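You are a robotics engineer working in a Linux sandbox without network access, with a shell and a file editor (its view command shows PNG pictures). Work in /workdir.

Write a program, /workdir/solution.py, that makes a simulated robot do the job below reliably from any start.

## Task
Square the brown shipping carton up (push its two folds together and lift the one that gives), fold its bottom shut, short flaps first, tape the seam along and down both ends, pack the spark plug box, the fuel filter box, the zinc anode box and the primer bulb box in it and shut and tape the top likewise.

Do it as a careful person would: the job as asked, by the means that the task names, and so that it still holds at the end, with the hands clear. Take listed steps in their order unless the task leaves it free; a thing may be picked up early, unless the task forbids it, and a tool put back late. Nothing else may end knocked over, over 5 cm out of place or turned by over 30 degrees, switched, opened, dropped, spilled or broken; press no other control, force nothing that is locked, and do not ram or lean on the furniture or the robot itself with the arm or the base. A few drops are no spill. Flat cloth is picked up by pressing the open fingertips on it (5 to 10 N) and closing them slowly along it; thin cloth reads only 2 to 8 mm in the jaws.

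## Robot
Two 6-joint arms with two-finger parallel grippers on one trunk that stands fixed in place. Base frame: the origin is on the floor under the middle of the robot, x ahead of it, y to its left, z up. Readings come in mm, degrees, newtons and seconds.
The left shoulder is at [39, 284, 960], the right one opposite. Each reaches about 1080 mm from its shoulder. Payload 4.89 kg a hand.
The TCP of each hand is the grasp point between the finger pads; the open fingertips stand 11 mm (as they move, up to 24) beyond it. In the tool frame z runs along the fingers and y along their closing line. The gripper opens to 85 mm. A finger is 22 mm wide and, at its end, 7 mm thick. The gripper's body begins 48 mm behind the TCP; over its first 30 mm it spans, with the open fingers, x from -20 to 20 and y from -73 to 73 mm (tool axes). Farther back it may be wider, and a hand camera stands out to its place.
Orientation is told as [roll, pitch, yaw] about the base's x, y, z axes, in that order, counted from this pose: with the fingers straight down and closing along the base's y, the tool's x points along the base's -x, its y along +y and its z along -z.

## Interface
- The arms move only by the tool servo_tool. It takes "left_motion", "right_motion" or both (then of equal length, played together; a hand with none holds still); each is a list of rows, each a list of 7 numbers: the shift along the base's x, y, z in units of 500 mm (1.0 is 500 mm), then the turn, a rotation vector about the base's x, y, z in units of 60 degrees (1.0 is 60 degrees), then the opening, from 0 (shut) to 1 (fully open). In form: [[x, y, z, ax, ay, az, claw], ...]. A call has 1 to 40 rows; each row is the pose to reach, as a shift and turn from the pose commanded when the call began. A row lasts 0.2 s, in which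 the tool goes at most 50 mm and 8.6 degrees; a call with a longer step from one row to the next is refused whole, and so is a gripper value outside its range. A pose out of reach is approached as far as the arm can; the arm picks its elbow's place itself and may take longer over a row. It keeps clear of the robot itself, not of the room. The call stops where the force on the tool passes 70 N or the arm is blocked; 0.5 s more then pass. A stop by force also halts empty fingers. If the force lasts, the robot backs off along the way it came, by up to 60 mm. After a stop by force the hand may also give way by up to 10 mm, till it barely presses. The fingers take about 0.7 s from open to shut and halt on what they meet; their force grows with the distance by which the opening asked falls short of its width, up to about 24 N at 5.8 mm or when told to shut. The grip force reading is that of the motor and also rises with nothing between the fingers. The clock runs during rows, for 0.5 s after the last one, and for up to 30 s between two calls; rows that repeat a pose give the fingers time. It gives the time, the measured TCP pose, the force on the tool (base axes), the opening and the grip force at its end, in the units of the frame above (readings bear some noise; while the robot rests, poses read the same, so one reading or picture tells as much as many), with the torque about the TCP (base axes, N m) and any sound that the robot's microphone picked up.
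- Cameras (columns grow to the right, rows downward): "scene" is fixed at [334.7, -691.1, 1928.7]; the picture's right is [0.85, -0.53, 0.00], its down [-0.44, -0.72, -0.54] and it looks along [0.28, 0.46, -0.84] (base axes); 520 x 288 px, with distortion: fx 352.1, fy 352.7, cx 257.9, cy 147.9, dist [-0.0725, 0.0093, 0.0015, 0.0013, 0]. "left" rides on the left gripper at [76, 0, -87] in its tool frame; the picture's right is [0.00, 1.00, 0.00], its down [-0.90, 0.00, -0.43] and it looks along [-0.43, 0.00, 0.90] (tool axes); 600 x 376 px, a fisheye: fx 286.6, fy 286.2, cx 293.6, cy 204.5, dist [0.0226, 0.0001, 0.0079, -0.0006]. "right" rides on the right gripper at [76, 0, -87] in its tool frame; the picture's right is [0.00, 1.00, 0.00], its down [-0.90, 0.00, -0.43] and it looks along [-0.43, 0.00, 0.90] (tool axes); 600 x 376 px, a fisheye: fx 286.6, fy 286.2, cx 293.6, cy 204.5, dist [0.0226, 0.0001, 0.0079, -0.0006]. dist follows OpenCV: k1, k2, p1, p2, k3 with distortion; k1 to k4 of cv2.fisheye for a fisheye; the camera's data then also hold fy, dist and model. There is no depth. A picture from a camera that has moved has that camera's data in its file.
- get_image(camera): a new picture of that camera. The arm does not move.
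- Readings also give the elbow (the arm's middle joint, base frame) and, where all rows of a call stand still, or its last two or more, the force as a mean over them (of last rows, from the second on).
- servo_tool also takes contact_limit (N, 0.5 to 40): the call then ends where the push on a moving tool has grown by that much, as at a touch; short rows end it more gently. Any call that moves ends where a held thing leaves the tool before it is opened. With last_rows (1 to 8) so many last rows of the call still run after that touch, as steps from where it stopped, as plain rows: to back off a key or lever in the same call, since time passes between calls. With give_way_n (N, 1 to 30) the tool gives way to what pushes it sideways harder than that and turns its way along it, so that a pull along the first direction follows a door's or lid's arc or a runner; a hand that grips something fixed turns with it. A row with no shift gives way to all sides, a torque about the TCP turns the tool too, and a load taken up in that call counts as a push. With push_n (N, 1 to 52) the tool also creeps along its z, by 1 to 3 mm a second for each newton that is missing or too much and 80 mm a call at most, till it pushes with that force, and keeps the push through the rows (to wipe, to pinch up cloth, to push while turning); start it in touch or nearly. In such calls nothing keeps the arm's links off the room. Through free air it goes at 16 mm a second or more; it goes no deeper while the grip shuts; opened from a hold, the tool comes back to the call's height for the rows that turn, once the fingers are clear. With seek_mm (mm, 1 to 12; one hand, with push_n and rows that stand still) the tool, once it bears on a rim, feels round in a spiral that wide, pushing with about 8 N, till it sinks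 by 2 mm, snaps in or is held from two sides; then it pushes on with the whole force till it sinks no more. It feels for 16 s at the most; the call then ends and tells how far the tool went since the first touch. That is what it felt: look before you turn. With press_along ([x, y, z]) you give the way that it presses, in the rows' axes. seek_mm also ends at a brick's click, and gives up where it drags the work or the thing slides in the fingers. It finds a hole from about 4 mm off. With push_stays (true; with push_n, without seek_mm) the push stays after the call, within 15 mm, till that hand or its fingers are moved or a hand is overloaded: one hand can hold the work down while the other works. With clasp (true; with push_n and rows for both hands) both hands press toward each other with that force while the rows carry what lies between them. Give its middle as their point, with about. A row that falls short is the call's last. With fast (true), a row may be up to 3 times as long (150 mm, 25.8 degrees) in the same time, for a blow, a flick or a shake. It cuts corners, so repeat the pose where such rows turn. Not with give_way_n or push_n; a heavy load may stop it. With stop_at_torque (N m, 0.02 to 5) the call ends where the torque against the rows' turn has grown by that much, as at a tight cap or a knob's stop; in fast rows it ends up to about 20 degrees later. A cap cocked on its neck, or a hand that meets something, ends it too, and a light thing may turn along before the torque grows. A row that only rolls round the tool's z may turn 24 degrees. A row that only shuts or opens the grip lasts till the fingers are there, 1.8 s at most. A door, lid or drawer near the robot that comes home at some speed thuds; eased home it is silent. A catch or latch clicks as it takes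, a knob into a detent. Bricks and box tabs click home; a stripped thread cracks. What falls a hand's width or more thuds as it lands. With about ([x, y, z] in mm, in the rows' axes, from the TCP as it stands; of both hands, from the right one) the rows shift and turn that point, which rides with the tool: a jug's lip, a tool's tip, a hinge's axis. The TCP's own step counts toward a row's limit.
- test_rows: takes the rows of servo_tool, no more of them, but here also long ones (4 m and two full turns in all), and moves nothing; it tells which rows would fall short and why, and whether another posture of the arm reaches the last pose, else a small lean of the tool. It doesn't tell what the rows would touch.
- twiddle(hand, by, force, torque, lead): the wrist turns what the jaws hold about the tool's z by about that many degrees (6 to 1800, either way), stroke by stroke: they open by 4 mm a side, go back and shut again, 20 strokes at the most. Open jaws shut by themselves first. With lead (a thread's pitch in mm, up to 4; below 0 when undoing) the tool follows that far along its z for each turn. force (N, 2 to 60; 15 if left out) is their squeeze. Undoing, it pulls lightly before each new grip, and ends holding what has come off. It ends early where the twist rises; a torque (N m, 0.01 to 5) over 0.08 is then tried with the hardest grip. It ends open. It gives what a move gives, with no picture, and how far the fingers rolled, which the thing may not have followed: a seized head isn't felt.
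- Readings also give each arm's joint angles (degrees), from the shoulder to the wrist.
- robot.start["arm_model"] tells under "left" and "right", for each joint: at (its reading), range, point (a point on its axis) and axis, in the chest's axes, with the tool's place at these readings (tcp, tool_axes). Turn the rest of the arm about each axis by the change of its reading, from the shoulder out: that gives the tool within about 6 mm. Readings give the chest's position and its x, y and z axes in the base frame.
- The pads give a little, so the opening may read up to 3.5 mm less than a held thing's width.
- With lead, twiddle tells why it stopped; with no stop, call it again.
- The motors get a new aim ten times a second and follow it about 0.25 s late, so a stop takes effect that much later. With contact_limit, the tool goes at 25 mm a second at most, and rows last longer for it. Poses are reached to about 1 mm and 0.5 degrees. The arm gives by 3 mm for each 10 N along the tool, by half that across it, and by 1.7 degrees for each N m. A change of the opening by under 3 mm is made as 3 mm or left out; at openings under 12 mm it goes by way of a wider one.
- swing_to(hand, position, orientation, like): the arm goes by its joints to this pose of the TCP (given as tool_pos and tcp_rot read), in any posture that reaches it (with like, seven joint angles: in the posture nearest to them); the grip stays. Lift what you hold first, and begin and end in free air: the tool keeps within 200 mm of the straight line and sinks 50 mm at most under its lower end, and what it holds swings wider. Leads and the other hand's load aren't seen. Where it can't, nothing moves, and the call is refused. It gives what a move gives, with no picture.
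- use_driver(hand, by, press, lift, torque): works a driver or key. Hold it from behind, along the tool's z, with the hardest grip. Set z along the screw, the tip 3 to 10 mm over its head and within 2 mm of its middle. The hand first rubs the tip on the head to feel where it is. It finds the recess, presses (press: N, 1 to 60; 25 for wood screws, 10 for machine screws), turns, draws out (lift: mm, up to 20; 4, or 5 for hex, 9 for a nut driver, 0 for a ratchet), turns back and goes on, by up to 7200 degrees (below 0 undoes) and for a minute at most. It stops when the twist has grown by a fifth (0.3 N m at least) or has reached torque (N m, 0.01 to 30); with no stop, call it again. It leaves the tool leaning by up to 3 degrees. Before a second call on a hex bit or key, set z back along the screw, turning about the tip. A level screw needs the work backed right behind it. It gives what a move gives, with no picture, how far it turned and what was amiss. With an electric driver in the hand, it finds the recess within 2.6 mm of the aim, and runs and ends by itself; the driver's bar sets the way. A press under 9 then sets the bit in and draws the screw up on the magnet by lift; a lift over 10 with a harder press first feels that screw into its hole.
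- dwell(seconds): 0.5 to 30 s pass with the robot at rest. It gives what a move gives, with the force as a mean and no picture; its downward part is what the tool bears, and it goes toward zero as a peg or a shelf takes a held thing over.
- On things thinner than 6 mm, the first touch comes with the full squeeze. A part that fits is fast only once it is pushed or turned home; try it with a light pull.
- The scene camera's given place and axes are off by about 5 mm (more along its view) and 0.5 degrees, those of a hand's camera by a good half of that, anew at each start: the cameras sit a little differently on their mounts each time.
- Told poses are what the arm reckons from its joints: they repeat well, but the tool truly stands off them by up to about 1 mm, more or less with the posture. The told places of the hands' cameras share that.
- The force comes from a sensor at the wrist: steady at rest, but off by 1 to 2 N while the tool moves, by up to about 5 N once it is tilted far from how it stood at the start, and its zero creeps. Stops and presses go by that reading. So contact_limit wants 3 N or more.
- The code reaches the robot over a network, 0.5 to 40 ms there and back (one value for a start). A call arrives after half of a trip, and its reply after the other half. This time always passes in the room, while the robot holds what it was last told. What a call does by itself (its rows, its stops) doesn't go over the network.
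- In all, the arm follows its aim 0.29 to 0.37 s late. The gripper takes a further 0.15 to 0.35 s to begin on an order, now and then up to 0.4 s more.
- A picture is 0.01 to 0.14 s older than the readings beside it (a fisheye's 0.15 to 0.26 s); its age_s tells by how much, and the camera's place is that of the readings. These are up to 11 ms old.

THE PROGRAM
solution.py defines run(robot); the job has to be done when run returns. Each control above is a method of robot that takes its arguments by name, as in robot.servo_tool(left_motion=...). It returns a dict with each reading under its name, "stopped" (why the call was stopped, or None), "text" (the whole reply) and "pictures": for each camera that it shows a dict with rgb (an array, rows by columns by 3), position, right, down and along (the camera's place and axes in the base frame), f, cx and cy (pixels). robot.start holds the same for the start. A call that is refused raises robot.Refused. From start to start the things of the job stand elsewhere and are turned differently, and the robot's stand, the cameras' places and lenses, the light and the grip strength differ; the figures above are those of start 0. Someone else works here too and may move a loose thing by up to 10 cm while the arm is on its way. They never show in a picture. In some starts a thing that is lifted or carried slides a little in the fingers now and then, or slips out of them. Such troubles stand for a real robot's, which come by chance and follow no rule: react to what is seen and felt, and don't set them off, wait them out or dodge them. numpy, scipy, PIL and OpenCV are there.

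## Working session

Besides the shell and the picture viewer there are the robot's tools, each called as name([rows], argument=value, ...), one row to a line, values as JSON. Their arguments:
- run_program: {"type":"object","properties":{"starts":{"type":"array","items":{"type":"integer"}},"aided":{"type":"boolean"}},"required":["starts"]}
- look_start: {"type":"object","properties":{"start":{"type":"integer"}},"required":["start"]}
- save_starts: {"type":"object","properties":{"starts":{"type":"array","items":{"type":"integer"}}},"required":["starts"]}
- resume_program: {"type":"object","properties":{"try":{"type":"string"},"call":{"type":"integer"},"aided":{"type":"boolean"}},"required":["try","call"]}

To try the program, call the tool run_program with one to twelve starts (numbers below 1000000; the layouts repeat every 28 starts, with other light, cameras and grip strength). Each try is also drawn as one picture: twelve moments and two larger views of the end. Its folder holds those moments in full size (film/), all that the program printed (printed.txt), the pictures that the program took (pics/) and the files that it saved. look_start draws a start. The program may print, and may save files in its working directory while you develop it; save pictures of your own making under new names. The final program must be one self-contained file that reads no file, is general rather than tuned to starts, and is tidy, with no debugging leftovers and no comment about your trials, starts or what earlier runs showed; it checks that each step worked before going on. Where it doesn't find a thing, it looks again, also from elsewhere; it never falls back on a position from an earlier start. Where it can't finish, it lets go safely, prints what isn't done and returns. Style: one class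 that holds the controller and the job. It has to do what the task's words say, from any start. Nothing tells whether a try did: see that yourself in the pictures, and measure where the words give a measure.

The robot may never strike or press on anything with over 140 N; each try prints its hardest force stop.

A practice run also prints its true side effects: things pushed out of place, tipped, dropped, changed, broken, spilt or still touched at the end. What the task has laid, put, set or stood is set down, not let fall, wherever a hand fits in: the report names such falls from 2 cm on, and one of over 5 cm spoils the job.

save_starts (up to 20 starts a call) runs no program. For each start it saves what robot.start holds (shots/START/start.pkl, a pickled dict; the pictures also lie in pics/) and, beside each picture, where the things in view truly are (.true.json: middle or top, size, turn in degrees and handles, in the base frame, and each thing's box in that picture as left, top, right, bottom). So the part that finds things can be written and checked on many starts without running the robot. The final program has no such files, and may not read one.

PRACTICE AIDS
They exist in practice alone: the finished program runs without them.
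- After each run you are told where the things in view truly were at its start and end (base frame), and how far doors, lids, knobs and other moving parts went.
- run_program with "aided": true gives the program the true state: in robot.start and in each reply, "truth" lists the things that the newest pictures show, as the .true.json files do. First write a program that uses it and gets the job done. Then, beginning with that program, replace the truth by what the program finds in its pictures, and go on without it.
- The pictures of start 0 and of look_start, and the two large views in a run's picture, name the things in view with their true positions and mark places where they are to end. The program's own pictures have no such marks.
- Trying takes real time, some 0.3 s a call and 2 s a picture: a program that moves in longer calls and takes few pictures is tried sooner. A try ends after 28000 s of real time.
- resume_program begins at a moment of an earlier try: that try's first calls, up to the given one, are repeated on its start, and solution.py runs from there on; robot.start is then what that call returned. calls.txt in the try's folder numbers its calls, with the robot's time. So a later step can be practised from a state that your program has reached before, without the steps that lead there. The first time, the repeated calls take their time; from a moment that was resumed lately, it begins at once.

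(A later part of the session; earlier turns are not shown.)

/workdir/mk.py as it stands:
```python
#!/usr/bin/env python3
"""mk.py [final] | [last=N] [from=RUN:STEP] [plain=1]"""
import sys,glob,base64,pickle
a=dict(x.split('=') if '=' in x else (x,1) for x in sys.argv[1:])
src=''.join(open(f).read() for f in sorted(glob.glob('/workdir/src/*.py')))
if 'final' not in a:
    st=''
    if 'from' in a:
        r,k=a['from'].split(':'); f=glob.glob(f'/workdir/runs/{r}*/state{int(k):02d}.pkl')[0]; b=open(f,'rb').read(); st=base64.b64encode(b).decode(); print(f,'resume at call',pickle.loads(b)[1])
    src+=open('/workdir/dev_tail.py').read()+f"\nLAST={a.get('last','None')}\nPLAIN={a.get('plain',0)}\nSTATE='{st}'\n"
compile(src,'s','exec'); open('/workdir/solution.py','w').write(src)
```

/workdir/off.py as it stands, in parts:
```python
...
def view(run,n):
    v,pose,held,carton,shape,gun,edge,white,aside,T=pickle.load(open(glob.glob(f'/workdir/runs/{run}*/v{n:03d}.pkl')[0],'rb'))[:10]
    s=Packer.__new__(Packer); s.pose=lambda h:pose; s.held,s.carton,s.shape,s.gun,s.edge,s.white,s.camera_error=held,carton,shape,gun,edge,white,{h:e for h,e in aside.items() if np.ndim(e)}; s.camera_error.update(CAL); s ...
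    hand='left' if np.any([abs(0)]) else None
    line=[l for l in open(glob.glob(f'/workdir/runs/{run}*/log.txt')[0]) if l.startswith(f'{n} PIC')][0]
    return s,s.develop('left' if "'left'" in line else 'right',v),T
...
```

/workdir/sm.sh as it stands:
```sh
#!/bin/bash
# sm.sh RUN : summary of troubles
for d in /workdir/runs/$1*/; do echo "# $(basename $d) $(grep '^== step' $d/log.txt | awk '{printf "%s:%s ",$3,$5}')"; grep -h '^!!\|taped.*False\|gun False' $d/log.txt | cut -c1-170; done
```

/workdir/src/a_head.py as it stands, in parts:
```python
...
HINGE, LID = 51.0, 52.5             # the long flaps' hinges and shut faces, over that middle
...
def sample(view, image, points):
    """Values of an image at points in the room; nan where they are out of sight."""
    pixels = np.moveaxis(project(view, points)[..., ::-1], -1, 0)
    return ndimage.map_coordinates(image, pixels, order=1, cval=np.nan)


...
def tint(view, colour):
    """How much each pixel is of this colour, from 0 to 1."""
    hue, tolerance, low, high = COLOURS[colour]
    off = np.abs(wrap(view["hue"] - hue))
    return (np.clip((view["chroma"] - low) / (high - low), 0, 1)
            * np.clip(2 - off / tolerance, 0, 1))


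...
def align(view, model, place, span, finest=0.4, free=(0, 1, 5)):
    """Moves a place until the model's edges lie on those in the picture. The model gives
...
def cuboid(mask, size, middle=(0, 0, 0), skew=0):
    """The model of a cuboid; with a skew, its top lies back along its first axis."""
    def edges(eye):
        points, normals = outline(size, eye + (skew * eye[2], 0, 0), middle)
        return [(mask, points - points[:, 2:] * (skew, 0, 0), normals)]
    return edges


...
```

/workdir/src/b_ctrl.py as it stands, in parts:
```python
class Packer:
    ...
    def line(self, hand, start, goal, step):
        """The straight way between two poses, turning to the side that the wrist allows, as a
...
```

```bash
cd /workdir; grep -v PIC runs/050_start21/log.txt | awk '$1>=68 && $1<=165' | sed 's/ L [^R]*R / R /' | cut -c1-135 | awk 'NR%1==0' | awk -F'|' '{split($2,a," "); k=a[1] a[2]; if (k!=p) print; p=k}' | head -20; echo; tail -7 runs/050_start23/log.txt | sed 's/ L [^R]*R / R /' | cut -c1-150
```

```text
68 t158 grip:411 R 900,-520,951 F -0.7,0.6,-0.2 g69 | 818,-153,742 -87.0 0 W2 B0,-,0,0 T0,-0,0,0  

171 PIC ['right'] pick_gun:1045
172 t381 pick_gun:1048 R 761,-481,820 F -1.3,-1.1,-2.1 g51 | 746,-164,742 -9.0 0 W2 B0,-0,0,0 T0,-,0,0  
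173 t384 pick_gun:1049>take_handle:1033 R 761,-481,770 F -1.2,-1.2,-1.9 g51 | 746,-164,742 -9.0 0 W2 B0,-0,0,0 T0,-,0,0  
174 t386 take_handle:1035>grip:411 R 761,-481,770 F -0.1,-1.5,-1.3 g22 | 746,-164,742 -9.0 0 W2 B0,-0,0,0 T0,-,0,0  
175 t387 pick_gun:1051 R 762,-482,819 F -2.0,-1.0,-6.4 g22 | 746,-164,742 -9.0 0 W2 B0,-0,0,0 T0,-,0,0  
176 t389 pick_gun:1052 R 810,-521,950 F 0.2,0.4,-4.7 g22 | 746,-164,742 -9.0 0 W2 B0,-0,0,0 T0,-,0,0  
177 t394 pick_gun:1053 R 810,-520,950 F 0.2,-0.5,-1.4 g0 | 746,-164,742 -9.0 0 W2 B0,-0,0,0 T0,-,0,0  STOP stopped in row 24 (right hand): the held th
```

View /workdir/runs/050_start21/film.png

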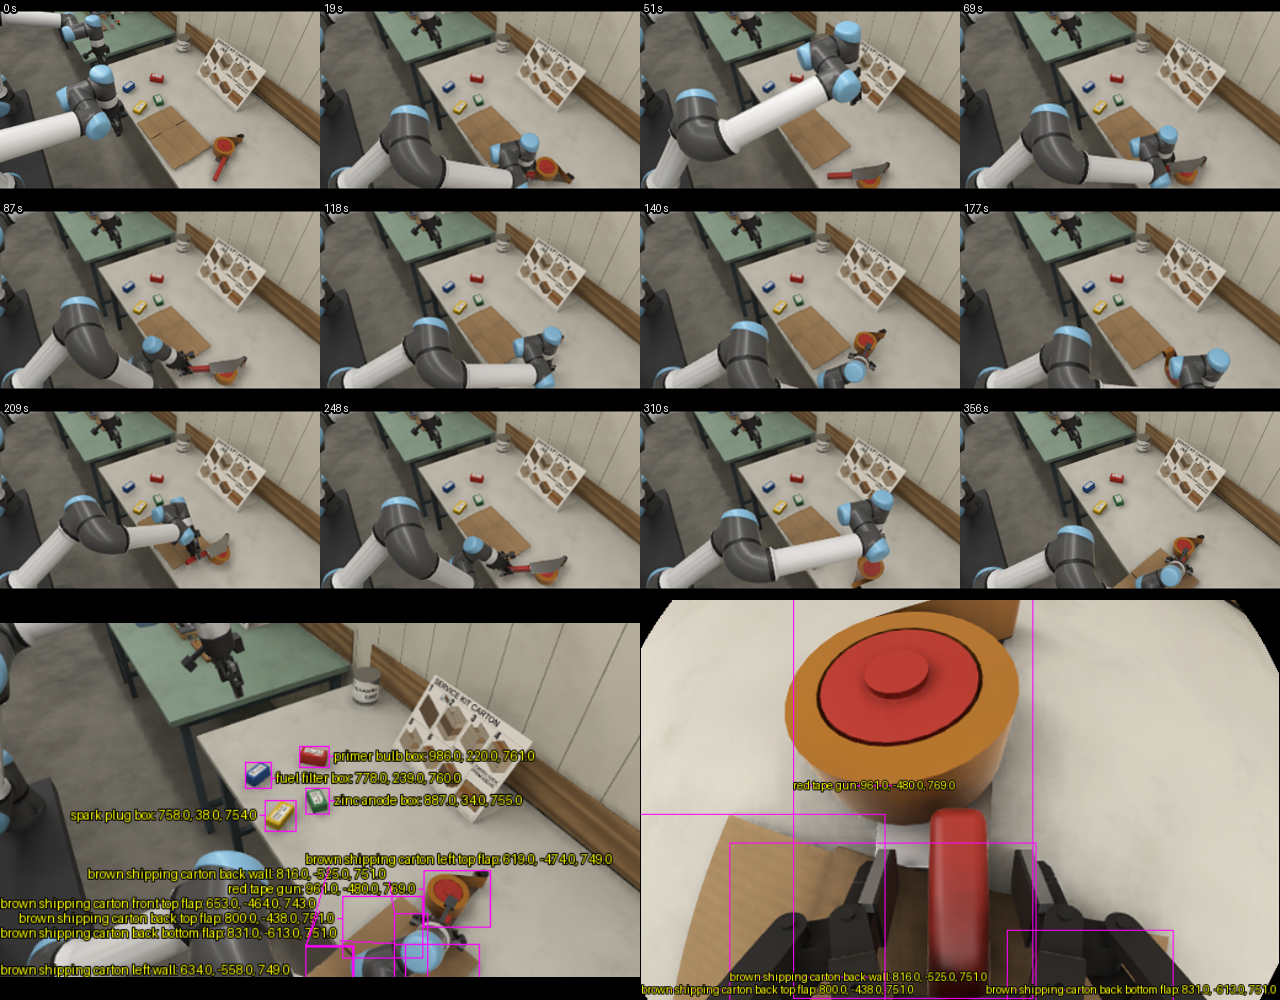

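```bash
cd /workdir; ./mk.py
```

```text
(no output)
```

run_program(starts=[0,1,3,5,6,7,8,21], aided=true)

```text
start 0: the program ran to its end; ended at 823 s after 356 calls; force stops 0; side effects: none; picture: runs/051_start0/film.png
truly, at the start (base frame, mm): brown shipping carton middle [753.0, -225.0, 742.0], turned -95.0 degrees; spark plug box middle [715.0, 136.0, 754.0], turned -68.0 degrees; brown shipping carton inside top [709.0, -221.0, 818.0], turned -95.0 degrees; fuel filter box middle [819.0, 188.0, 760.0], turned -132.0 degrees; zinc anode box middle [762.0, -1.0, 755.0], turned -135.0 degrees; primer bulb box middle [901.0, 9.0, 761.0], turned -19.0 degrees; brown shipping carton back bottom flap middle [651.0, -366.0, 751.0], turned to 0.0 degrees (shut 90.0, open 0.0); brown shipping carton front bottom flap middle [665.0, -217.0, 742.0], turned to 0.0 degrees (shut 90.0, open 0.0); brown shipping carton back wall middle [740.0, -374.0, 751.0], turned to 178.0 degrees (shut 90.0, open 0.0); brown shipping carton left bottom flap middle [672.0, -182.0, 748.0], turned to 0.0 degrees (shut 90.0, open 0.0); brown shipping carton left wall middle [756.0, -190.0, 748.0], turned to 2.0 degrees (shut 90.0, open 0.0); brown shipping carton back top flap middle [828.0, -382.0, 751.0], turned to 0.0 degrees (shut 90.0, open 0.0); brown shipping carton front top flap middle [842.0, -233.0, 742.0], turned to 0.0 degrees (shut 90.0, open 0.0); brown shipping carton left top flap middle [841.0, -197.0, 748.0], turned to 0.0 degrees (shut 90.0, open 0.0)
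truly, at the end (base frame, mm): brown shipping carton middle [778.0, -60.0, 792.0], turned -46.0 degrees; brown shipping carton back top flap middle [696.0, -141.0, 843.0], turned to 89.7 degrees (shut 90.0, open 0.0); brown shipping carton right top flap middle [775.0, -167.0, 839.0], turned to 89.7 degrees (shut 90.0, open 0.0)
truly, parts that move: brown shipping carton back bottom flap turns from 90 (shut) to 0 (open) degrees: 0 at the start, -0.3 to 90.3 on the way, 90 at the end; brown shipping carton front bottom flap turns from 90 (shut) to 0 (open) degrees: 0 at the start, -0.1 to 90 on the way, 90 at the end; brown shipping carton back wall turns from 90 (shut) to 0 (open) degrees: 178 at the start, 45 to 178 on the way, 90.6 at the end; brown shipping carton left bottom flap turns from 90 (shut) to 0 (open) degrees: 0 at the start, 0 to 93.4 on the way, 89.7 at the end; brown shipping carton left wall turns from 90 (shut) to 0 (open) degrees: 2 at the start, 2 to 135 on the way, 89.4 at the end; brown shipping carton back top flap turns from 90 (shut) to 0 (open) degrees: 0 at the start, -1.3 to 90.1 on the way, 89.7 at the end; brown shipping carton front top flap turns from 90 (shut) to 0 (open) degrees: 0 at the start, -0.1 to 90.3 on the way, 89.9 at the end; brown shipping carton left top flap turns from 90 (shut) to 0 (open) degrees: 0 at the start, 0 to 93.1 on the way, 89.7 at the end
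calls 356 t 823.0 778,-60,792 -46.0 90 W89 B90,90,90,90 T90,90,90,90

start 1: the program ran to its end; ended at 876 s after 366 calls; force stops 0; side effects: none; picture: runs/051_start1/film.png
truly, at the start (base frame, mm): brown shipping carton middle [784.0, -94.0, 742.0], turned -67.0 degrees; spark plug box middle [656.0, 81.0, 754.0], turned -169.0 degrees; brown shipping carton inside top [743.0, -111.0, 818.0], turned -67.0 degrees; fuel filter box middle [654.0, 192.0, 760.0], turned 12.0 degrees; zinc anode box middle [763.0, 149.0, 755.0], turned -86.0 degrees; primer bulb box middle [893.0, 122.0, 761.0], turned -168.0 degrees; brown shipping carton back bottom flap middle [760.0, -266.0, 751.0], turned to 0.0 degrees (shut 90.0, open 0.0); brown shipping carton front bottom flap middle [702.0, -128.0, 742.0], turned to 0.0 degrees (shut 90.0, open 0.0); red tape gun middle [835.0, -455.0, 769.0], turned 15.0 degrees; brown shipping carton back wall middle [842.0, -232.0, 751.0], turned to 178.0 degrees (shut 90.0, open 0.0); brown shipping carton left bottom flap middle [692.0, -95.0, 748.0], turned to 0.0 degrees (shut 90.0, open 0.0); brown shipping carton left wall middle [770.0, -61.0, 748.0], turned to 2.0 degrees (shut 90.0, open 0.0); brown shipping carton back top flap middle [924.0, -197.0, 751.0], turned to 0.0 degrees (shut 90.0, open 0.0)
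truly, at the end (base frame, mm): brown shipping carton middle [779.0, -60.0, 792.0], turned -45.0 degrees; brown shipping carton back top flap middle [697.0, -141.0, 843.0], turned to 89.7 degrees (shut 90.0, open 0.0); brown shipping carton right top flap middle [776.0, -166.0, 839.0], turned to 89.7 degrees (shut 90.0, open 0.0)
truly, parts that move: brown shipping carton back bottom flap turns from 90 (shut) to 0 (open) degrees: 0 at the start, -0.1 to 90.3 on the way, 90 at the end; brown shipping carton front bottom flap turns from 90 (shut) to 0 (open) degrees: 0 at the start, 0 to 90.1 on the way, 90 at the end; brown shipping carton back wall turns from 90 (shut) to 0 (open) degrees: 178 at the start, 45 to 178 on the way, 90.4 at the end; brown shipping carton left bottom flap turns from 90 (shut) to 0 (open) degrees: 0 at the start, 0 to 94.1 on the way, 89.7 at the end; brown shipping carton left wall turns from 90 (shut) to 0 (open) degrees: 2 at the start, 2 to 135 on the way, 89.6 at the end; brown shipping carton back top flap turns from 90 (shut) to 0 (open) degrees: 0 at the start, -0.6 to 90.1 on the way, 89.7 at the end; brown shipping carton left top flap turns from 90 (shut) to 0 (open) degrees: 0 at the start, 0 to 92.3 on the way, 89.7 at the end; brown shipping carton front top flap turns from 90 (shut) to 0 (open) degrees: 0 at the start, -0.2 to 90.3 on the way, 90 at the end
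calls 366 t 875.9 779,-60,792 -45.0 90 W90 B90,90,90,90 T90,90,90,90

start 3: the program ran to its end; ended at 893 s after 373 calls; force stops 0; side effects: none; picture: runs/051_start3/film.png
truly, at the start (base frame, mm): spark plug box middle [802.0, 250.0, 754.0], turned 41.0 degrees; brown shipping carton inside top [808.0, -217.0, 818.0], turned -111.0 degrees; fuel filter box middle [865.0, 143.0, 760.0], turned -90.0 degrees; zinc anode box middle [754.0, 2.0, 755.0], turned -111.0 degrees; primer bulb box middle [992.0, -19.0, 761.0], turned 0.0 degrees; brown shipping carton back bottom flap middle [714.0, -342.0, 751.0], turned to 0.0 degrees (shut 90.0, open 0.0); brown shipping carton right bottom flap middle [705.0, -376.0, 744.0], turned to -0.0 degrees (shut 90.0, open 0.0); brown shipping carton front bottom flap middle [766.0, -202.0, 742.0], turned to 0.0 degrees (shut 90.0, open 0.0); brown shipping carton left bottom flap middle [782.0, -170.0, 748.0], turned to 0.0 degrees (shut 90.0, open 0.0); brown shipping carton back wall middle [797.0, -373.0, 751.0], turned to 178.0 degrees (shut 90.0, open 0.0); brown shipping carton left wall middle [862.0, -200.0, 748.0], turned to 2.0 degrees (shut 90.0, open 0.0); brown shipping carton back top flap middle [880.0, -404.0, 751.0], turned to 0.0 degrees (shut 90.0, open 0.0)
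truly, at the end (base frame, mm): brown shipping carton middle [778.0, -61.0, 792.0], turned -46.0 degrees; brown shipping carton back top flap middle [697.0, -143.0, 843.0], turned to 89.7 degrees (shut 90.0, open 0.0); brown shipping carton right top flap middle [775.0, -168.0, 839.0], turned to 89.7 degrees (shut 90.0, open 0.0)
truly, parts that move: brown shipping carton back bottom flap turns from 90 (shut) to 0 (open) degrees: 0 at the start, -0.2 to 90.3 on the way, 90 at the end; brown shipping carton right bottom flap turns from 90 (shut) to 0 (open) degrees: -0 at the start, -0 to 93.4 on the way, 89.7 at the end; brown shipping carton front bottom flap turns from 90 (shut) to 0 (open) degrees: 0 at the start, -0.1 to 90.3 on the way, 90 at the end; brown shipping carton left bottom flap turns from 90 (shut) to 0 (open) degrees: 0 at the start, 0 to 93.3 on the way, 89.7 at the end; brown shipping carton back wall turns from 90 (shut) to 0 (open) degrees: 178 at the start, 45 to 178 on the way, 90.8 at the end; brown shipping carton left wall turns from 90 (shut) to 0 (open) degrees: 2 at the start, 2 to 135 on the way, 89.2 at the end; brown shipping carton back top flap turns from 90 (shut) to 0 (open) degrees: 0 at the start, -1.4 to 90.1 on the way, 89.7 at the end; brown shipping carton left top flap turns from 90 (shut) to 0 (open) degrees: 0 at the start, 0 to 91.7 on the way, 89.7 at the end
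Could not make room for the carton: stopped in row 7 (left hand): the held thing left the tool; the commanded pose is now the measured one
Could not pack the zinc anode box: stopped in row 4 (left hand): the held thing left the tool; the commanded pose is now the measured one
calls 373 t 893.0 778,-61,792 -46.0 90 W89 B90,90,90,90 T90,90,90,90

start 5: the program ran to its end; ended at 862 s after 369 calls; force stops 0; side effects: none; picture: runs/051_start5/film.png
truly, at the start (base frame, mm): brown shipping carton middle [696.0, -277.0, 742.0], turned -84.0 degrees; spark plug box middle [660.0, -69.0, 754.0], turned -69.0 degrees; brown shipping carton inside top [651.0, -282.0, 818.0], turned -84.0 degrees; fuel filter box middle [757.0, 162.0, 760.0], turned 151.0 degrees; zinc anode box middle [759.0, -4.0, 755.0], turned 25.0 degrees; primer bulb box middle [887.0, 115.0, 761.0], turned 133.0 degrees; brown shipping carton back bottom flap middle [623.0, -436.0, 751.0], turned to 0.0 degrees (shut 90.0, open 0.0); brown shipping carton back wall middle [712.0, -426.0, 751.0], turned to 178.0 degrees (shut 90.0, open 0.0); brown shipping carton front bottom flap middle [607.0, -287.0, 742.0], turned to 0.0 degrees (shut 90.0, open 0.0); brown shipping carton left bottom flap middle [608.0, -251.0, 748.0], turned to 0.0 degrees (shut 90.0, open 0.0); brown shipping carton back top flap middle [800.0, -417.0, 751.0], turned to 0.0 degrees (shut 90.0, open 0.0); brown shipping carton left wall middle [692.0, -242.0, 748.0], turned to 2.0 degrees (shut 90.0, open 0.0); brown shipping carton front top flap middle [784.0, -268.0, 742.0], turned to 0.0 degrees (shut 90.0, open 0.0); brown shipping carton left top flap middle [776.0, -233.0, 748.0],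 turned to 0.0 degrees (shut 90.0, open 0.0)
truly, at the end (base frame, mm): brown shipping carton middle [779.0, -62.0, 792.0], turned -46.0 degrees; brown shipping carton back top flap middle [697.0, -144.0, 843.0], turned to 90.0 degrees (shut 90.0, open 0.0); brown shipping carton right top flap middle [776.0, -169.0, 839.0], turned to 89.8 degrees (shut 90.0, open 0.0)
truly, parts that move: brown shipping carton back bottom flap turns from 90 (shut) to 0 (open) degrees: 0 at the start, 0 to 90.3 on the way, 90 at the end; brown shipping carton back wall turns from 90 (shut) to 0 (open) degrees: 178 at the start, 45 to 178 on the way, 90.7 at the end; brown shipping carton front bottom flap turns from 90 (shut) to 0 (open) degrees: 0 at the start, 0 to 90.3 on the way, 90 at the end; brown shipping carton left bottom flap turns from 90 (shut) to 0 (open) degrees: 0 at the start, 0 to 93.5 on the way, 89.7 at the end; brown shipping carton back top flap turns from 90 (shut) to 0 (open) degrees: 0 at the start, -1.2 to 90.3 on the way, 90 at the end; brown shipping carton left wall turns from 90 (shut) to 0 (open) degrees: 2 at the start, 2 to 135 on the way, 89.3 at the end; brown shipping carton front top flap turns from 90 (shut) to 0 (open) degrees: 0 at the start, -0.2 to 90.3 on the way, 90.1 at the end; brown shipping carton left top flap turns from 90 (shut) to 0 (open) degrees: 0 at the start, 0 to 91.8 on the way, 89.8 at the end
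calls 369 t 861.5 779,-62,792 -46.0 90 W89 B90,90,90,90 T90,90,90,90

start 6: the program ran to its end; ended at 897 s after 386 calls; force stops 0; side effects: none; picture: runs/051_start6/film.png
truly, at the start (base frame, mm): spark plug box middle [729.0, -10.0, 754.0], turned 92.0 degrees; brown shipping carton inside top [784.0, -209.0, 818.0], turned -93.0 degrees; fuel filter box middle [957.0, 154.0, 760.0], turned -145.0 degrees; zinc anode box middle [850.0, 15.0, 755.0], turned -95.0 degrees; primer bulb box middle [984.0, -2.0, 761.0], turned -79.0 degrees; brown shipping carton back bottom flap middle [733.0, -356.0, 751.0], turned to 0.0 degrees (shut 90.0, open 0.0); brown shipping carton right bottom flap middle [735.0, -392.0, 744.0], turned to -0.0 degrees (shut 90.0, open 0.0); brown shipping carton front bottom flap middle [740.0, -207.0, 742.0], turned to 0.0 degrees (shut 90.0, open 0.0); brown shipping carton left bottom flap middle [745.0, -172.0, 748.0], turned to 0.0 degrees (shut 90.0, open 0.0); brown shipping carton back wall middle [821.0, -361.0, 751.0], turned to 178.0 degrees (shut 90.0, open 0.0); brown shipping carton left wall middle [830.0, -176.0, 748.0], turned to 2.0 degrees (shut 90.0, open 0.0)
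truly, at the end (base frame, mm): brown shipping carton middle [811.0, -57.0, 792.0], turned -46.0 degrees; brown shipping carton back top flap middle [730.0, -140.0, 843.0], turned to 89.7 degrees (shut 90.0, open 0.0)
truly, parts that move: brown shipping carton back bottom flap turns from 90 (shut) to 0 (open) degrees: 0 at the start, -0.5 to 90.3 on the way, 90 at the end; brown shipping carton right bottom flap turns from 90 (shut) to 0 (open) degrees: -0 at the start, -0 to 93.6 on the way, 89.7 at the end; brown shipping carton front bottom flap turns from 90 (shut) to 0 (open) degrees: 0 at the start, -0.1 to 90.1 on the way, 90 at the end; brown shipping carton left bottom flap turns from 90 (shut) to 0 (open) degrees: 0 at the start, 0 to 93 on the way, 89.7 at the end; brown shipping carton back wall turns from 90 (shut) to 0 (open) degrees: 178 at the start, 45 to 178 on the way, 91.7 at the end; brown shipping carton left wall turns from 90 (shut) to 0 (open) degrees: 2 at the start, 2 to 135 on the way, 88.3 at the end; brown shipping carton left top flap turns from 90 (shut) to 0 (open) degrees: 0 at the start, 0 to 90 on the way, 89.7 at the end; brown shipping carton front top flap turns from 90 (shut) to 0 (open) degrees: 0 at the start, 0 to 90.3 on the way, 90 at the end
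calls 386 t 897.1 811,-57,792 -46.0 90 W88 B90,90,90,90 T90,90,90,90

start 7: the program ran to its end; ended at 826 s after 350 calls; force stops 0; side effects: none; picture: runs/051_start7/film.png
truly, at the start (base frame, mm): brown shipping carton middle [775.0, -195.0, 742.0], turned -90.0 degrees; spark plug box middle [712.0, 152.0, 754.0], turned -5.0 degrees; brown shipping carton inside top [730.0, -195.0, 818.0], turned -90.0 degrees; fuel filter box middle [946.0, 28.0, 760.0], turned -82.0 degrees; zinc anode box middle [862.0, 147.0, 755.0], turned -146.0 degrees; primer bulb box middle [820.0, -14.0, 761.0], turned -118.0 degrees; brown shipping carton back bottom flap middle [686.0, -345.0, 751.0], turned to 0.0 degrees (shut 90.0, open 0.0); brown shipping carton front bottom flap middle [686.0, -195.0, 742.0], turned to 0.0 degrees (shut 90.0, open 0.0); brown shipping carton left bottom flap middle [690.0, -160.0, 748.0], turned to 0.0 degrees (shut 90.0, open 0.0); brown shipping carton back wall middle [775.0, -345.0, 751.0], turned to 178.0 degrees (shut 90.0, open 0.0); brown shipping carton left wall middle [775.0, -160.0, 748.0], turned to 2.0 degrees (shut 90.0, open 0.0); brown shipping carton back top flap middle [864.0, -345.0, 751.0], turned to 0.0 degrees (shut 90.0, open 0.0); brown shipping carton front top flap middle [864.0, -195.0, 742.0], turned to 0.0 degrees (shut 90.0, open 0.0); brown shipping carton left top flap middle [860.0, -160.0, 748.0], turned to 0.0 degrees (shut 90.0, open 0.0)
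truly, at the end (base frame, mm): brown shipping carton middle [778.0, -59.0, 792.0], turned -46.0 degrees; brown shipping carton back top flap middle [697.0, -141.0, 843.0], turned to 89.7 degrees (shut 90.0, open 0.0); brown shipping carton right top flap middle [775.0, -167.0, 839.0], turned to 89.7 degrees (shut 90.0, open 0.0)
truly, parts that move: brown shipping carton back bottom flap turns from 90 (shut) to 0 (open) degrees: 0 at the start, -0.2 to 90.3 on the way, 90 at the end; brown shipping carton front bottom flap turns from 90 (shut) to 0 (open) degrees: 0 at the start, 0 to 90.1 on the way, 90 at the end; brown shipping carton left bottom flap turns from 90 (shut) to 0 (open) degrees: 0 at the start, 0 to 94 on the way, 89.7 at the end; brown shipping carton back wall turns from 90 (shut) to 0 (open) degrees: 178 at the start, 45 to 178 on the way, 90.9 at the end; brown shipping carton left wall turns from 90 (shut) to 0 (open) degrees: 2 at the start, 2 to 135 on the way, 89.1 at the end; brown shipping carton back top flap turns from 90 (shut) to 0 (open) degrees: 0 at the start, -1.4 to 90 on the way, 89.7 at the end; brown shipping carton front top flap turns from 90 (shut) to 0 (open) degrees: 0 at the start, -0.1 to 90.3 on the way, 90 at the end; brown shipping carton left top flap turns from 90 (shut) to 0 (open) degrees: 0 at the start, 0 to 92.6 on the way, 89.7 at the end
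calls 350 t 826.0 778,-59,792 -46.0 90 W89 B90,90,90,90 T90,90,90,90

start 8: the program ran to its end; ended at 822 s after 354 calls; force stops 0; side effects: none; picture: runs/051_start8/film.png
truly, at the start (base frame, mm): brown shipping carton middle [771.0, -197.0, 742.0], turned -76.0 degrees; spark plug box middle [647.0, -5.0, 754.0], turned 112.0 degrees; brown shipping carton inside top [728.0, -208.0, 818.0], turned -76.0 degrees; fuel filter box middle [660.0, 210.0, 760.0], turned 116.0 degrees; zinc anode box middle [790.0, -8.0, 755.0], turned 70.0 degrees; primer bulb box middle [923.0, 48.0, 761.0], turned 93.0 degrees; brown shipping carton back bottom flap middle [721.0, -364.0, 751.0], turned to 0.0 degrees (shut 90.0, open 0.0); brown shipping carton front bottom flap middle [685.0, -218.0, 742.0], turned to 0.0 degrees (shut 90.0, open 0.0); brown shipping carton left bottom flap middle [680.0, -183.0, 748.0], turned to 0.0 degrees (shut 90.0, open 0.0); brown shipping carton back wall middle [808.0, -342.0, 751.0], turned to 178.0 degrees (shut 90.0, open 0.0); brown shipping carton left wall middle [763.0, -163.0, 748.0], turned to 2.0 degrees (shut 90.0, open 0.0)
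truly, at the end (base frame, mm): brown shipping carton middle [778.0, -61.0, 792.0], turned -46.0 degrees; brown shipping carton back top flap middle [697.0, -143.0, 843.0], turned to 90.0 degrees (shut 90.0, open 0.0); brown shipping carton right top flap middle [775.0, -168.0, 839.0], turned to 89.8 degrees (shut 90.0, open 0.0)
truly, parts that move: brown shipping carton back bottom flap turns from 90 (shut) to 0 (open) degrees: 0 at the start, 0 to 90.3 on the way, 90 at the end; brown shipping carton front bottom flap turns from 90 (shut) to 0 (open) degrees: 0 at the start, 0 to 90.2 on the way, 90 at the end; brown shipping carton left bottom flap turns from 90 (shut) to 0 (open) degrees: 0 at the start, 0 to 93.6 on the way, 89.7 at the end; brown shipping carton back wall turns from 90 (shut) to 0 (open) degrees: 178 at the start, 45 to 178 on the way, 90.7 at the end; brown shipping carton left wall turns from 90 (shut) to 0 (open) degrees: 2 at the start, 2 to 135 on the way, 89.3 at the end; brown shipping carton left top flap turns from 90 (shut) to 0 (open) degrees: 0 at the start, 0 to 92.1 on the way, 89.8 at the end; brown shipping carton front top flap turns from 90 (shut) to 0 (open) degrees: 0 at the start, -0.1 to 90.3 on the way, 90.2 at the end; brown shipping carton back top flap turns from 90 (shut) to 0 (open) degrees: 0 at the start, -1.4 to 90.3 on the way, 90 at the end
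calls 354 t 821.8 778,-61,792 -46.0 90 W89 B90,90,90,90 T90,90,90,90

start 21: the program ran to its end; ended at 960 s after 409 calls; force stops 0; side effects: none; picture: runs/051_start21/film.png
truly, at the start (base frame, mm): brown shipping carton middle [818.0, -153.0, 742.0], turned -87.0 degrees; spark plug box middle [758.0, 38.0, 754.0], turned 30.0 degrees; brown shipping carton inside top [774.0, -155.0, 818.0], turned -87.0 degrees; fuel filter box middle [778.0, 239.0, 760.0], turned -159.0 degrees; zinc anode box middle [887.0, 34.0, 755.0], turned -101.0 degrees; primer bulb box middle [986.0, 220.0, 761.0], turned 133.0 degrees; brown shipping carton back bottom flap middle [737.0, -307.0, 751.0], turned to 0.0 degrees (shut 90.0, open 0.0); brown shipping carton front bottom flap middle [730.0, -157.0, 742.0], turned to 0.0 degrees (shut 90.0, open 0.0); brown shipping carton left bottom flap middle [732.0, -122.0, 748.0], turned to 0.0 degrees (shut 90.0, open 0.0); brown shipping carton back wall middle [825.0, -302.0, 751.0], turned to 178.0 degrees (shut 90.0, open 0.0); brown shipping carton left wall middle [817.0, -118.0, 748.0], turned to 2.0 degrees (shut 90.0, open 0.0)
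truly, at the end (base frame, mm): brown shipping carton middle [815.0, -60.0, 792.0], turned -46.0 degrees; brown shipping carton back top flap middle [734.0, -142.0, 843.0], turned to 89.7 degrees (shut 90.0, open 0.0)
truly, parts that move: brown shipping carton back bottom flap turns from 90 (shut) to 0 (open) degrees: 0 at the start, 0 to 90.3 on the way, 90 at the end; brown shipping carton front bottom flap turns from 90 (shut) to 0 (open) degrees: 0 at the start, 0 to 90.1 on the way, 90 at the end; brown shipping carton left bottom flap turns from 90 (shut) to 0 (open) degrees: 0 at the start, 0 to 93.3 on the way, 89.7 at the end; brown shipping carton back wall turns from 90 (shut) to 0 (open) degrees: 178 at the start, 45 to 178 on the way, 91 at the end; brown shipping carton left wall turns from 90 (shut) to 0 (open) degrees: 2 at the start, 2 to 135 on the way, 89 at the end; brown shipping carton left top flap turns from 90 (shut) to 0 (open) degrees: 0 at the start, 0 to 92.5 on the way, 89.7 at the end; brown shipping carton front top flap turns from 90 (shut) to 0 (open) degrees: 0 at the start, -0.1 to 90.3 on the way, 89.9 at the end; brown shipping carton back top flap turns from 90 (shut) to 0 (open) degrees: 0 at the start, -0.7 to 90 on the way, 89.7 at the end
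Could not pack the spark plug box: stopped in row 4 (left hand): the held thing left the tool; the commanded pose is now the measured one
Could not shut and tape the top: stopped in row 26 (right hand): the held thing left the tool; the commanded pose is now the measured one
calls 409 t 959.7 815,-60,792 -46.0 90 W89 B90,90,90,90 T90,90,90,90
```

```bash
cd /workdir; ./sm.sh 051 | cut -c1-200; grep -B2 -A1 '^!!' runs/051_start3/log.txt runs/051_start21/log.txt -h | cut -c1-130; cat t19.py
```

```text
# 051_start0 0:0 1:3 2:48 3:79 4:87 5:95 6:177 7:187 8:195 9:203 10:216 11:231 12:246 13:261 14:271 15:355 99:356 
# 051_start1 0:0 1:3 2:51 3:81 4:89 5:97 6:182 7:192 8:200 9:208 10:221 11:236 12:251 13:266 14:276 15:365 99:366 
# 051_start21 0:0 1:3 2:57 3:87 4:95 5:103 6:192 7:202 8:210 9:218 10:247 11:262 12:277 13:292 14:302 15:408 99:409 
!! call 225 pack the spark plug box RuntimeError('stopped in row 4 (left hand): the held thing left the tool; the commanded pose is now the measured one')
!! call 375 shut and tape the top RuntimeError('stopped in row 26 (right hand): the held thing left the tool; the commanded pose is now the measured one')
# 051_start3 0:0 1:3 2:48 3:79 4:87 5:95 6:179 7:189 8:197 9:205 10:218 11:233 12:262 13:277 14:287 15:372 99:373 
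!! call 10 make room for the carton RuntimeError('stopped in row 7 (left hand): the held thing left the tool; the commanded pose is now the measured one')
!! call 242 pack the zinc anode box RuntimeError('stopped in row 4 (left hand): the held thing left the tool; the commanded pose is now the measured one')
# 051_start5 0:0 1:3 2:39 3:72 4:80 5:88 6:172 7:182 8:190 9:198 10:211 11:226 12:241 13:274 14:284 15:368 99:369 
# 051_start6 0:0 1:3 2:75 3:106 4:114 5:122 6:209 7:219 8:227 9:235 10:248 11:263 12:278 13:293 14:303 15:385 99:386 
# 051_start7 0:0 1:3 2:37 3:69 4:77 5:85 6:170 7:180 8:188 9:196 10:209 11:224 12:239 13:254 14:264 15:349 99:350 
# 051_start8 0:0 1:3 2:48 3:79 4:87 5:95 6:176 7:186 8:194 9:202 10:215 11:230 12:245 13:260 14:270 15:353 99:354 
9 t16 clear_table:683>pick_box:752 L 758,14,830 F 0.2,0.2,-2.0 g48 R 698,-420,1184 F 0.2,-0.1,0.5 g85 | 850,-233,742 -111.0 0 W2 B
10 t18 clear_table:684>put_box:758 L 698,189,829 F 0.2,-0.1,-0.2 g9 R 698,-420,1184 F 0.4,-0.2,0.8 g85 | 850,-233,742 -111.0 0 W2 
!! call 10 make room for the carton RuntimeError('stopped in row 7 (left hand): the held thing left the tool; the commanded pose i
11 t19 let_go:1252>grip:411 L 698,189,829 F 0.0,-0.4,-0.3 g0 R 698,-420,1184 F 0.1,-0.1,0.9 g85 | 850,-233,742 -111.0 0 W2 B0,-0,0
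--
241 t594 pick_box:745>grip:411 L 680,238,768 F -0.6,-0.1,0.5 g48 R 627,-400,1184 F 1.1,0.4,1.1 g85 | 803,-139,792 -89.0 90 W89 B90
242 t596 pack:775>pick_box:752 L 680,238,829 F -0.3,-0.4,0.5 g37 R 627,-400,1184 F 1.2,0.3,0.8 g85 | 803,-139,792 -89.0 90 W89 B90
!! call 242 pack the zinc anode box RuntimeError('stopped in row 4 (left hand): the held thing left the tool; the commanded pose i
243 t597 let_go:1252>grip:411 L 680,238,829 F -0.3,-0.6,0.4 g0 R 627,-400,1184 F 1.0,0.2,1.0 g85 | 803,-139,792 -89.0 90 W89 B90,9
--
224 t539 pick_box:745>grip:411 L 879,318,768 F -0.8,0.0,0.0 g50 R 627,-400,1184 F -0.2,0.5,0.2 g85 | 838,-97,792 -89.0 90 W89 B90,
225 t540 pack:775>pick_box:752 L 879,317,830 F -0.4,0.3,-0.8 g40 R 628,-400,1184 F -0.2,0.6,-0.1 g85 | 838,-97,792 -89.0 90 W89 B9
!! call 225 pack the spark plug box RuntimeError('stopped in row 4 (left hand): the held thing left the tool; the commanded pose i
226 t542 let_go:1252>grip:411 L 879,317,830 F -0.3,0.5,-0.7 g0 R 627,-400,1184 F -0.2,0.7,-0.1 g85 | 838,-97,792 -89.0 90 W89 B90,
--
374 t879 seal:1243>put_gun_back:1067 L 773,-33,868 F -2.1,0.3,12.3 g0 R 899,-520,951 F 0.7,-0.1,-3.3 g22 | 815,-60,792 -46.0 90 W8
375 t885 seal:1243>put_gun_back:1069 L 773,-33,869 F -1.5,0.1,2.8 g0 R 899,-520,951 F 0.3,-0.6,-0.1 g0 | 815,-60,792 -46.0 90 W89 
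!! call 375 shut and tape the top RuntimeError('stopped in row 26 (right hand): the held thing left the tool; the commanded pose i
376 t887 logged:1350>let_go:1253 L 773,-33,869 F -1.2,0.3,2.8 g0 R 899,-520,976 F -0.8,0.0,-0.4 g0 | 815,-60,792 -46.0 90 W89 B90,
from off import *
import sys
run=sys.argv[1]; ims=[]
for n in map(int,sys.argv[2:]):
    s,v,T=view(run,n); c=s.carton
    p,f=align(v,cuboid(tint(v,'brown'),*s.shape),c,20); 
    side=np.sign((v['position']-c[0])@c[1][:,0]); print(n,f,within(c,p)[0],side)
    t=np.arange(-240,110,.5); vv=np.arange(-90,90,.5)
    lid=LID-(2 if s.shape==SHUT else 0)*2
    pts=np.stack(np.broadcast_arrays(side*(112+np.minimum(t,0))[:,None],vv[None],(lid-np.maximum(t,0))[:,None]),-1)
    W=p[0]+pts@p[1].T
    im=np.dstack([np.nan_to_num(sample(v,v['rgb'][...,k].astype(float),W)) for k in (2,1,0)]).astype(np.uint8)
    ch=np.nan_to_num(sample(v,v['chroma'],W)); hu=np.nan_to_num(sample(v,v['hue'],W))
    im2=np.dstack([np.clip(ch*200,0,255)]*3).astype(np.uint8)
    for z in range(0,110,10): cv2.line(im,(0,480+2*z),(20 if z%50 else 50,480+2*z),(0,255,0))
    ims.append(np.vstack([im,im2[380:]]))
    for tt in (-200,-150,-100,-50,-10,10,20,30,40,50,60,70,80):
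        i=np.searchsorted(t,tt); print('%d: %.2f/%.2f h%.0f/%.0f'%(tt,np.median(ch[i,150:210]),np.median(ch[i,np.r_[60:110,250:300]]),np.median(hu[i,150:210]),np.median(hu[i,np.r_[60:110,250:300]])),end=' | ')
    print()
cv2.imwrite('o.png',np.hstack(ims))
```

View /workdir/runs/051_start21/film.png

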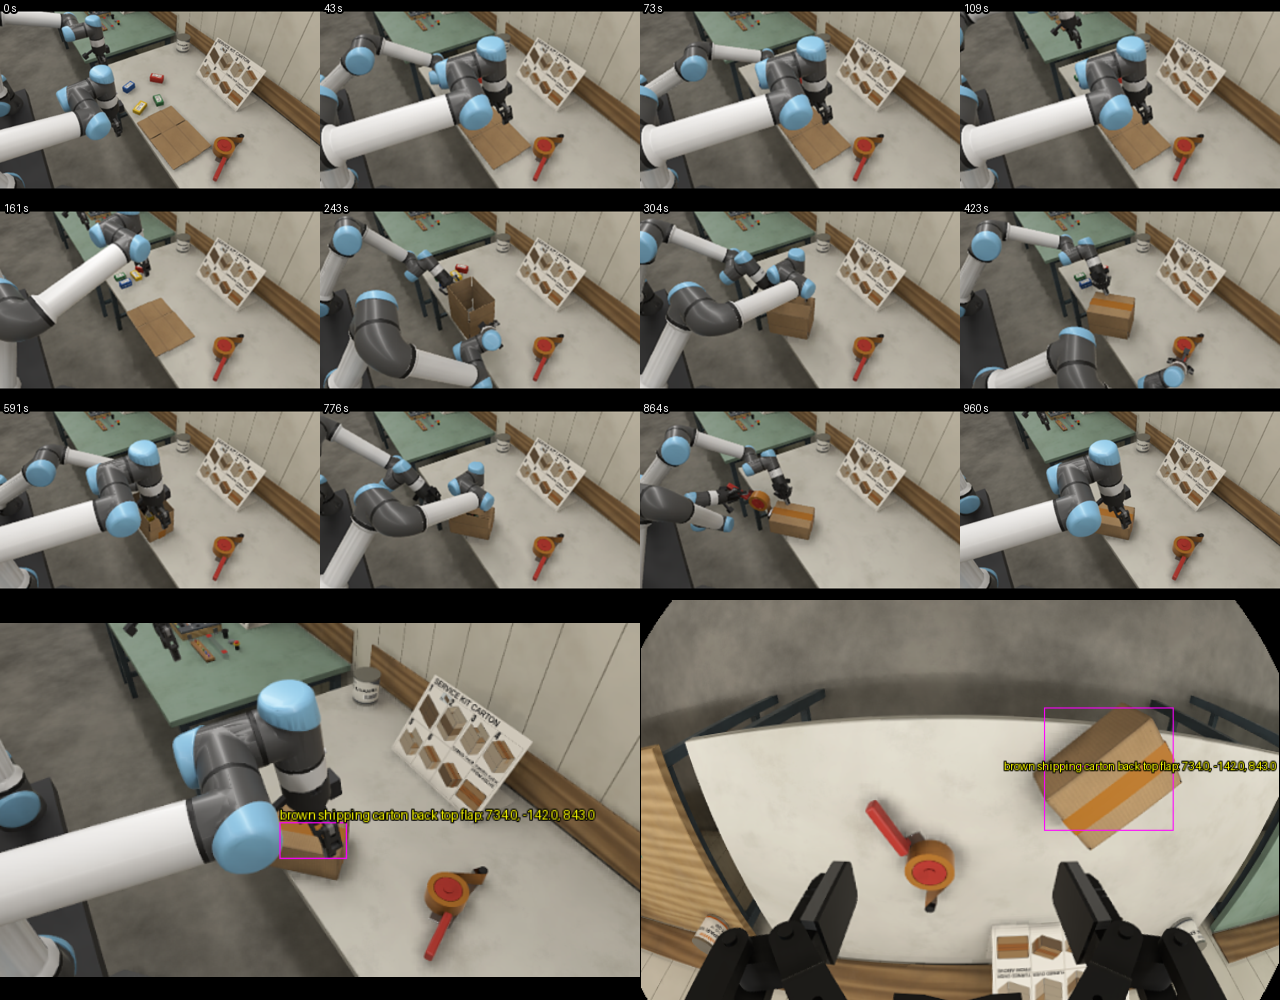

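```bash
cd /workdir; cat off.py | head -30; cat > t27.py <<'E'
"""tape measures of all is_sealed pictures of a batch; montage in o.png"""
from off import *
import sys,re,os
rows=[]
for d in sorted(glob.glob(f'runs/{sys.argv[1]}*/')):
    run=os.path.basename(d[:-1]); L=open(d+'log.txt').read().split('\n'); ns=[]
    for l in L:
        if ' PIC ' in l: n=int(l.split()[0])
        if l.startswith('   taped'): ns.append(n)
    out=[];ims=[]
    for n in ns:
        s,v,T=view(run,n); c=s.carton
        p,f=align(v,cuboid(tint(v,'brown'),*s.shape),c,20)
        side=np.sign((v['position']-c[0])@c[1][:,0])
        t=np.arange(-120,105,1.); vv=np.arange(-75,76,1.)
        pts=np.stack(np.broadcast_arrays(side*(112+np.minimum(t,0))[:,None],vv[None],(LID-np.maximum(t,0))[:,None]),-1)
        W=p[0]+pts@p[1].T
        im=np.dstack([np.nan_to_num(sample(v,v['rgb'][...,k].astype(float),W)) for k in (2,1,0)]).astype(np.uint8)
        for z in range(0,105,10): cv2.line(im,(0,120+z),(8 if z%50 else 20,120+z),(0,255,0))
        ims.append(im)
        ch=np.nan_to_num(sample(v,v['chroma'],W)); base=np.median(ch[:,np.r_[15:35,115:135]],1); ex=ch-base[:,None]
        mid=np.median(ex[:,65:86],1); ref=np.median(mid[135:155]); down=np.argmax(mid[130:]<ref/2)+10
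        cen=lambda i: (lambda w:(w@vv)/w.sum())((ex[i:i+10].mean(0)>0.5*np.median(mid[i:i+10]))*(abs(vv)<50)+1e-9)
        out.append(f'{down}({cen(10):.0f},{cen(95):.0f},{cen(145):.0f})')
    print(run,*out); rows.append(np.hstack((ims+[ims[0]*0]*4)[:4]))
rows+=[rows[0]*0]*(len(rows)%2)
cv2.imwrite('o.png',np.vstack([np.hstack(rows[i:i+2]) for i in range(0,len(rows),2)]))
E
python3 t27.py 051
```

```text
"""offline helper: from off import *; s,v,T=view('032',80)"""
import glob,pickle,numpy as np
exec(''.join(open(f).read() for f in sorted(glob.glob('/workdir/src/*.py'))))
np.set_printoptions(precision=1,suppress=True,linewidth=200)
CAL={}
def view(run,n):
    v,pose,held,carton,shape,gun,edge,white,aside,T=pickle.load(open(glob.glob(f'/workdir/runs/{run}*/v{n:03d}.pkl')[0],'rb'))[:10]
    s=Packer.__new__(Packer); s.pose=lambda h:pose; s.held,s.carton,s.shape,s.gun,s.edge,s.white,s.camera_error=held,carton,shape,gun,edge,white,{h:e for h,e in aside.items() if np.ndim(e)}; s.camera_error.update(CAL); s.bias=np.zeros(3)
    hand='left' if np.any([abs(0)]) else None
    line=[l for l in open(glob.glob(f'/workdir/runs/{run}*/log.txt')[0]) if l.startswith(f'{n} PIC')][0]
    return s,s.develop('left' if "'left'" in line else 'right',v),T
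def draw(v,model,place,k=2,img=None):
    im=cv2.resize((v['rgb'] if img is None else np.dstack([img*255]*3).astype(np.uint8))[:,:,::-1],None,fx=k,fy=k,interpolation=cv2.INTER_CUBIC)
    for m,p,n in model((v['position']-place[0])@place[1]):
        for q in project(v,place[0]+p@place[1].T): cv2.circle(im,(int((q[0]+.5)*k),int((q[1]+.5)*k)),1,(0,255,0),-1)
    return im
051_start0 66(-0,-0,-0) 67(-1,1,-0) 10(-0,-0,0) 10(-1,1,-0)
051_start1 67(-0,-0,-0) 64(0,1,-0) 10(-0,-0,-0) 10(-0,3,-0)
051_start21 66(-0,-0,-1) 65(1,-0,-0) 10(0,0,0) 10(-0,-0,-0)
051_start3 66(-0,-0,-0) 66(-0,1,-0) 10(-0,-0,0) 10(-1,-0,-0)
051_start5 65(-0,-0,-0) 67(-0,1,1) 10(-0,0,-0) 10(-1,0,-1)
051_start6 65(-0,-1,-1) 65(1,1,1) 10(0,0,1) 10(-1,-0,-1)
051_start7 66(-0,-0,-0) 65(0,1,1) 10(-0,1,1) 10(-1,1,-0)
051_start8 66(-0,-0,-0) 66(-0,1,1) 10(-0,-0,-0) 10(-0,1,-0)
```

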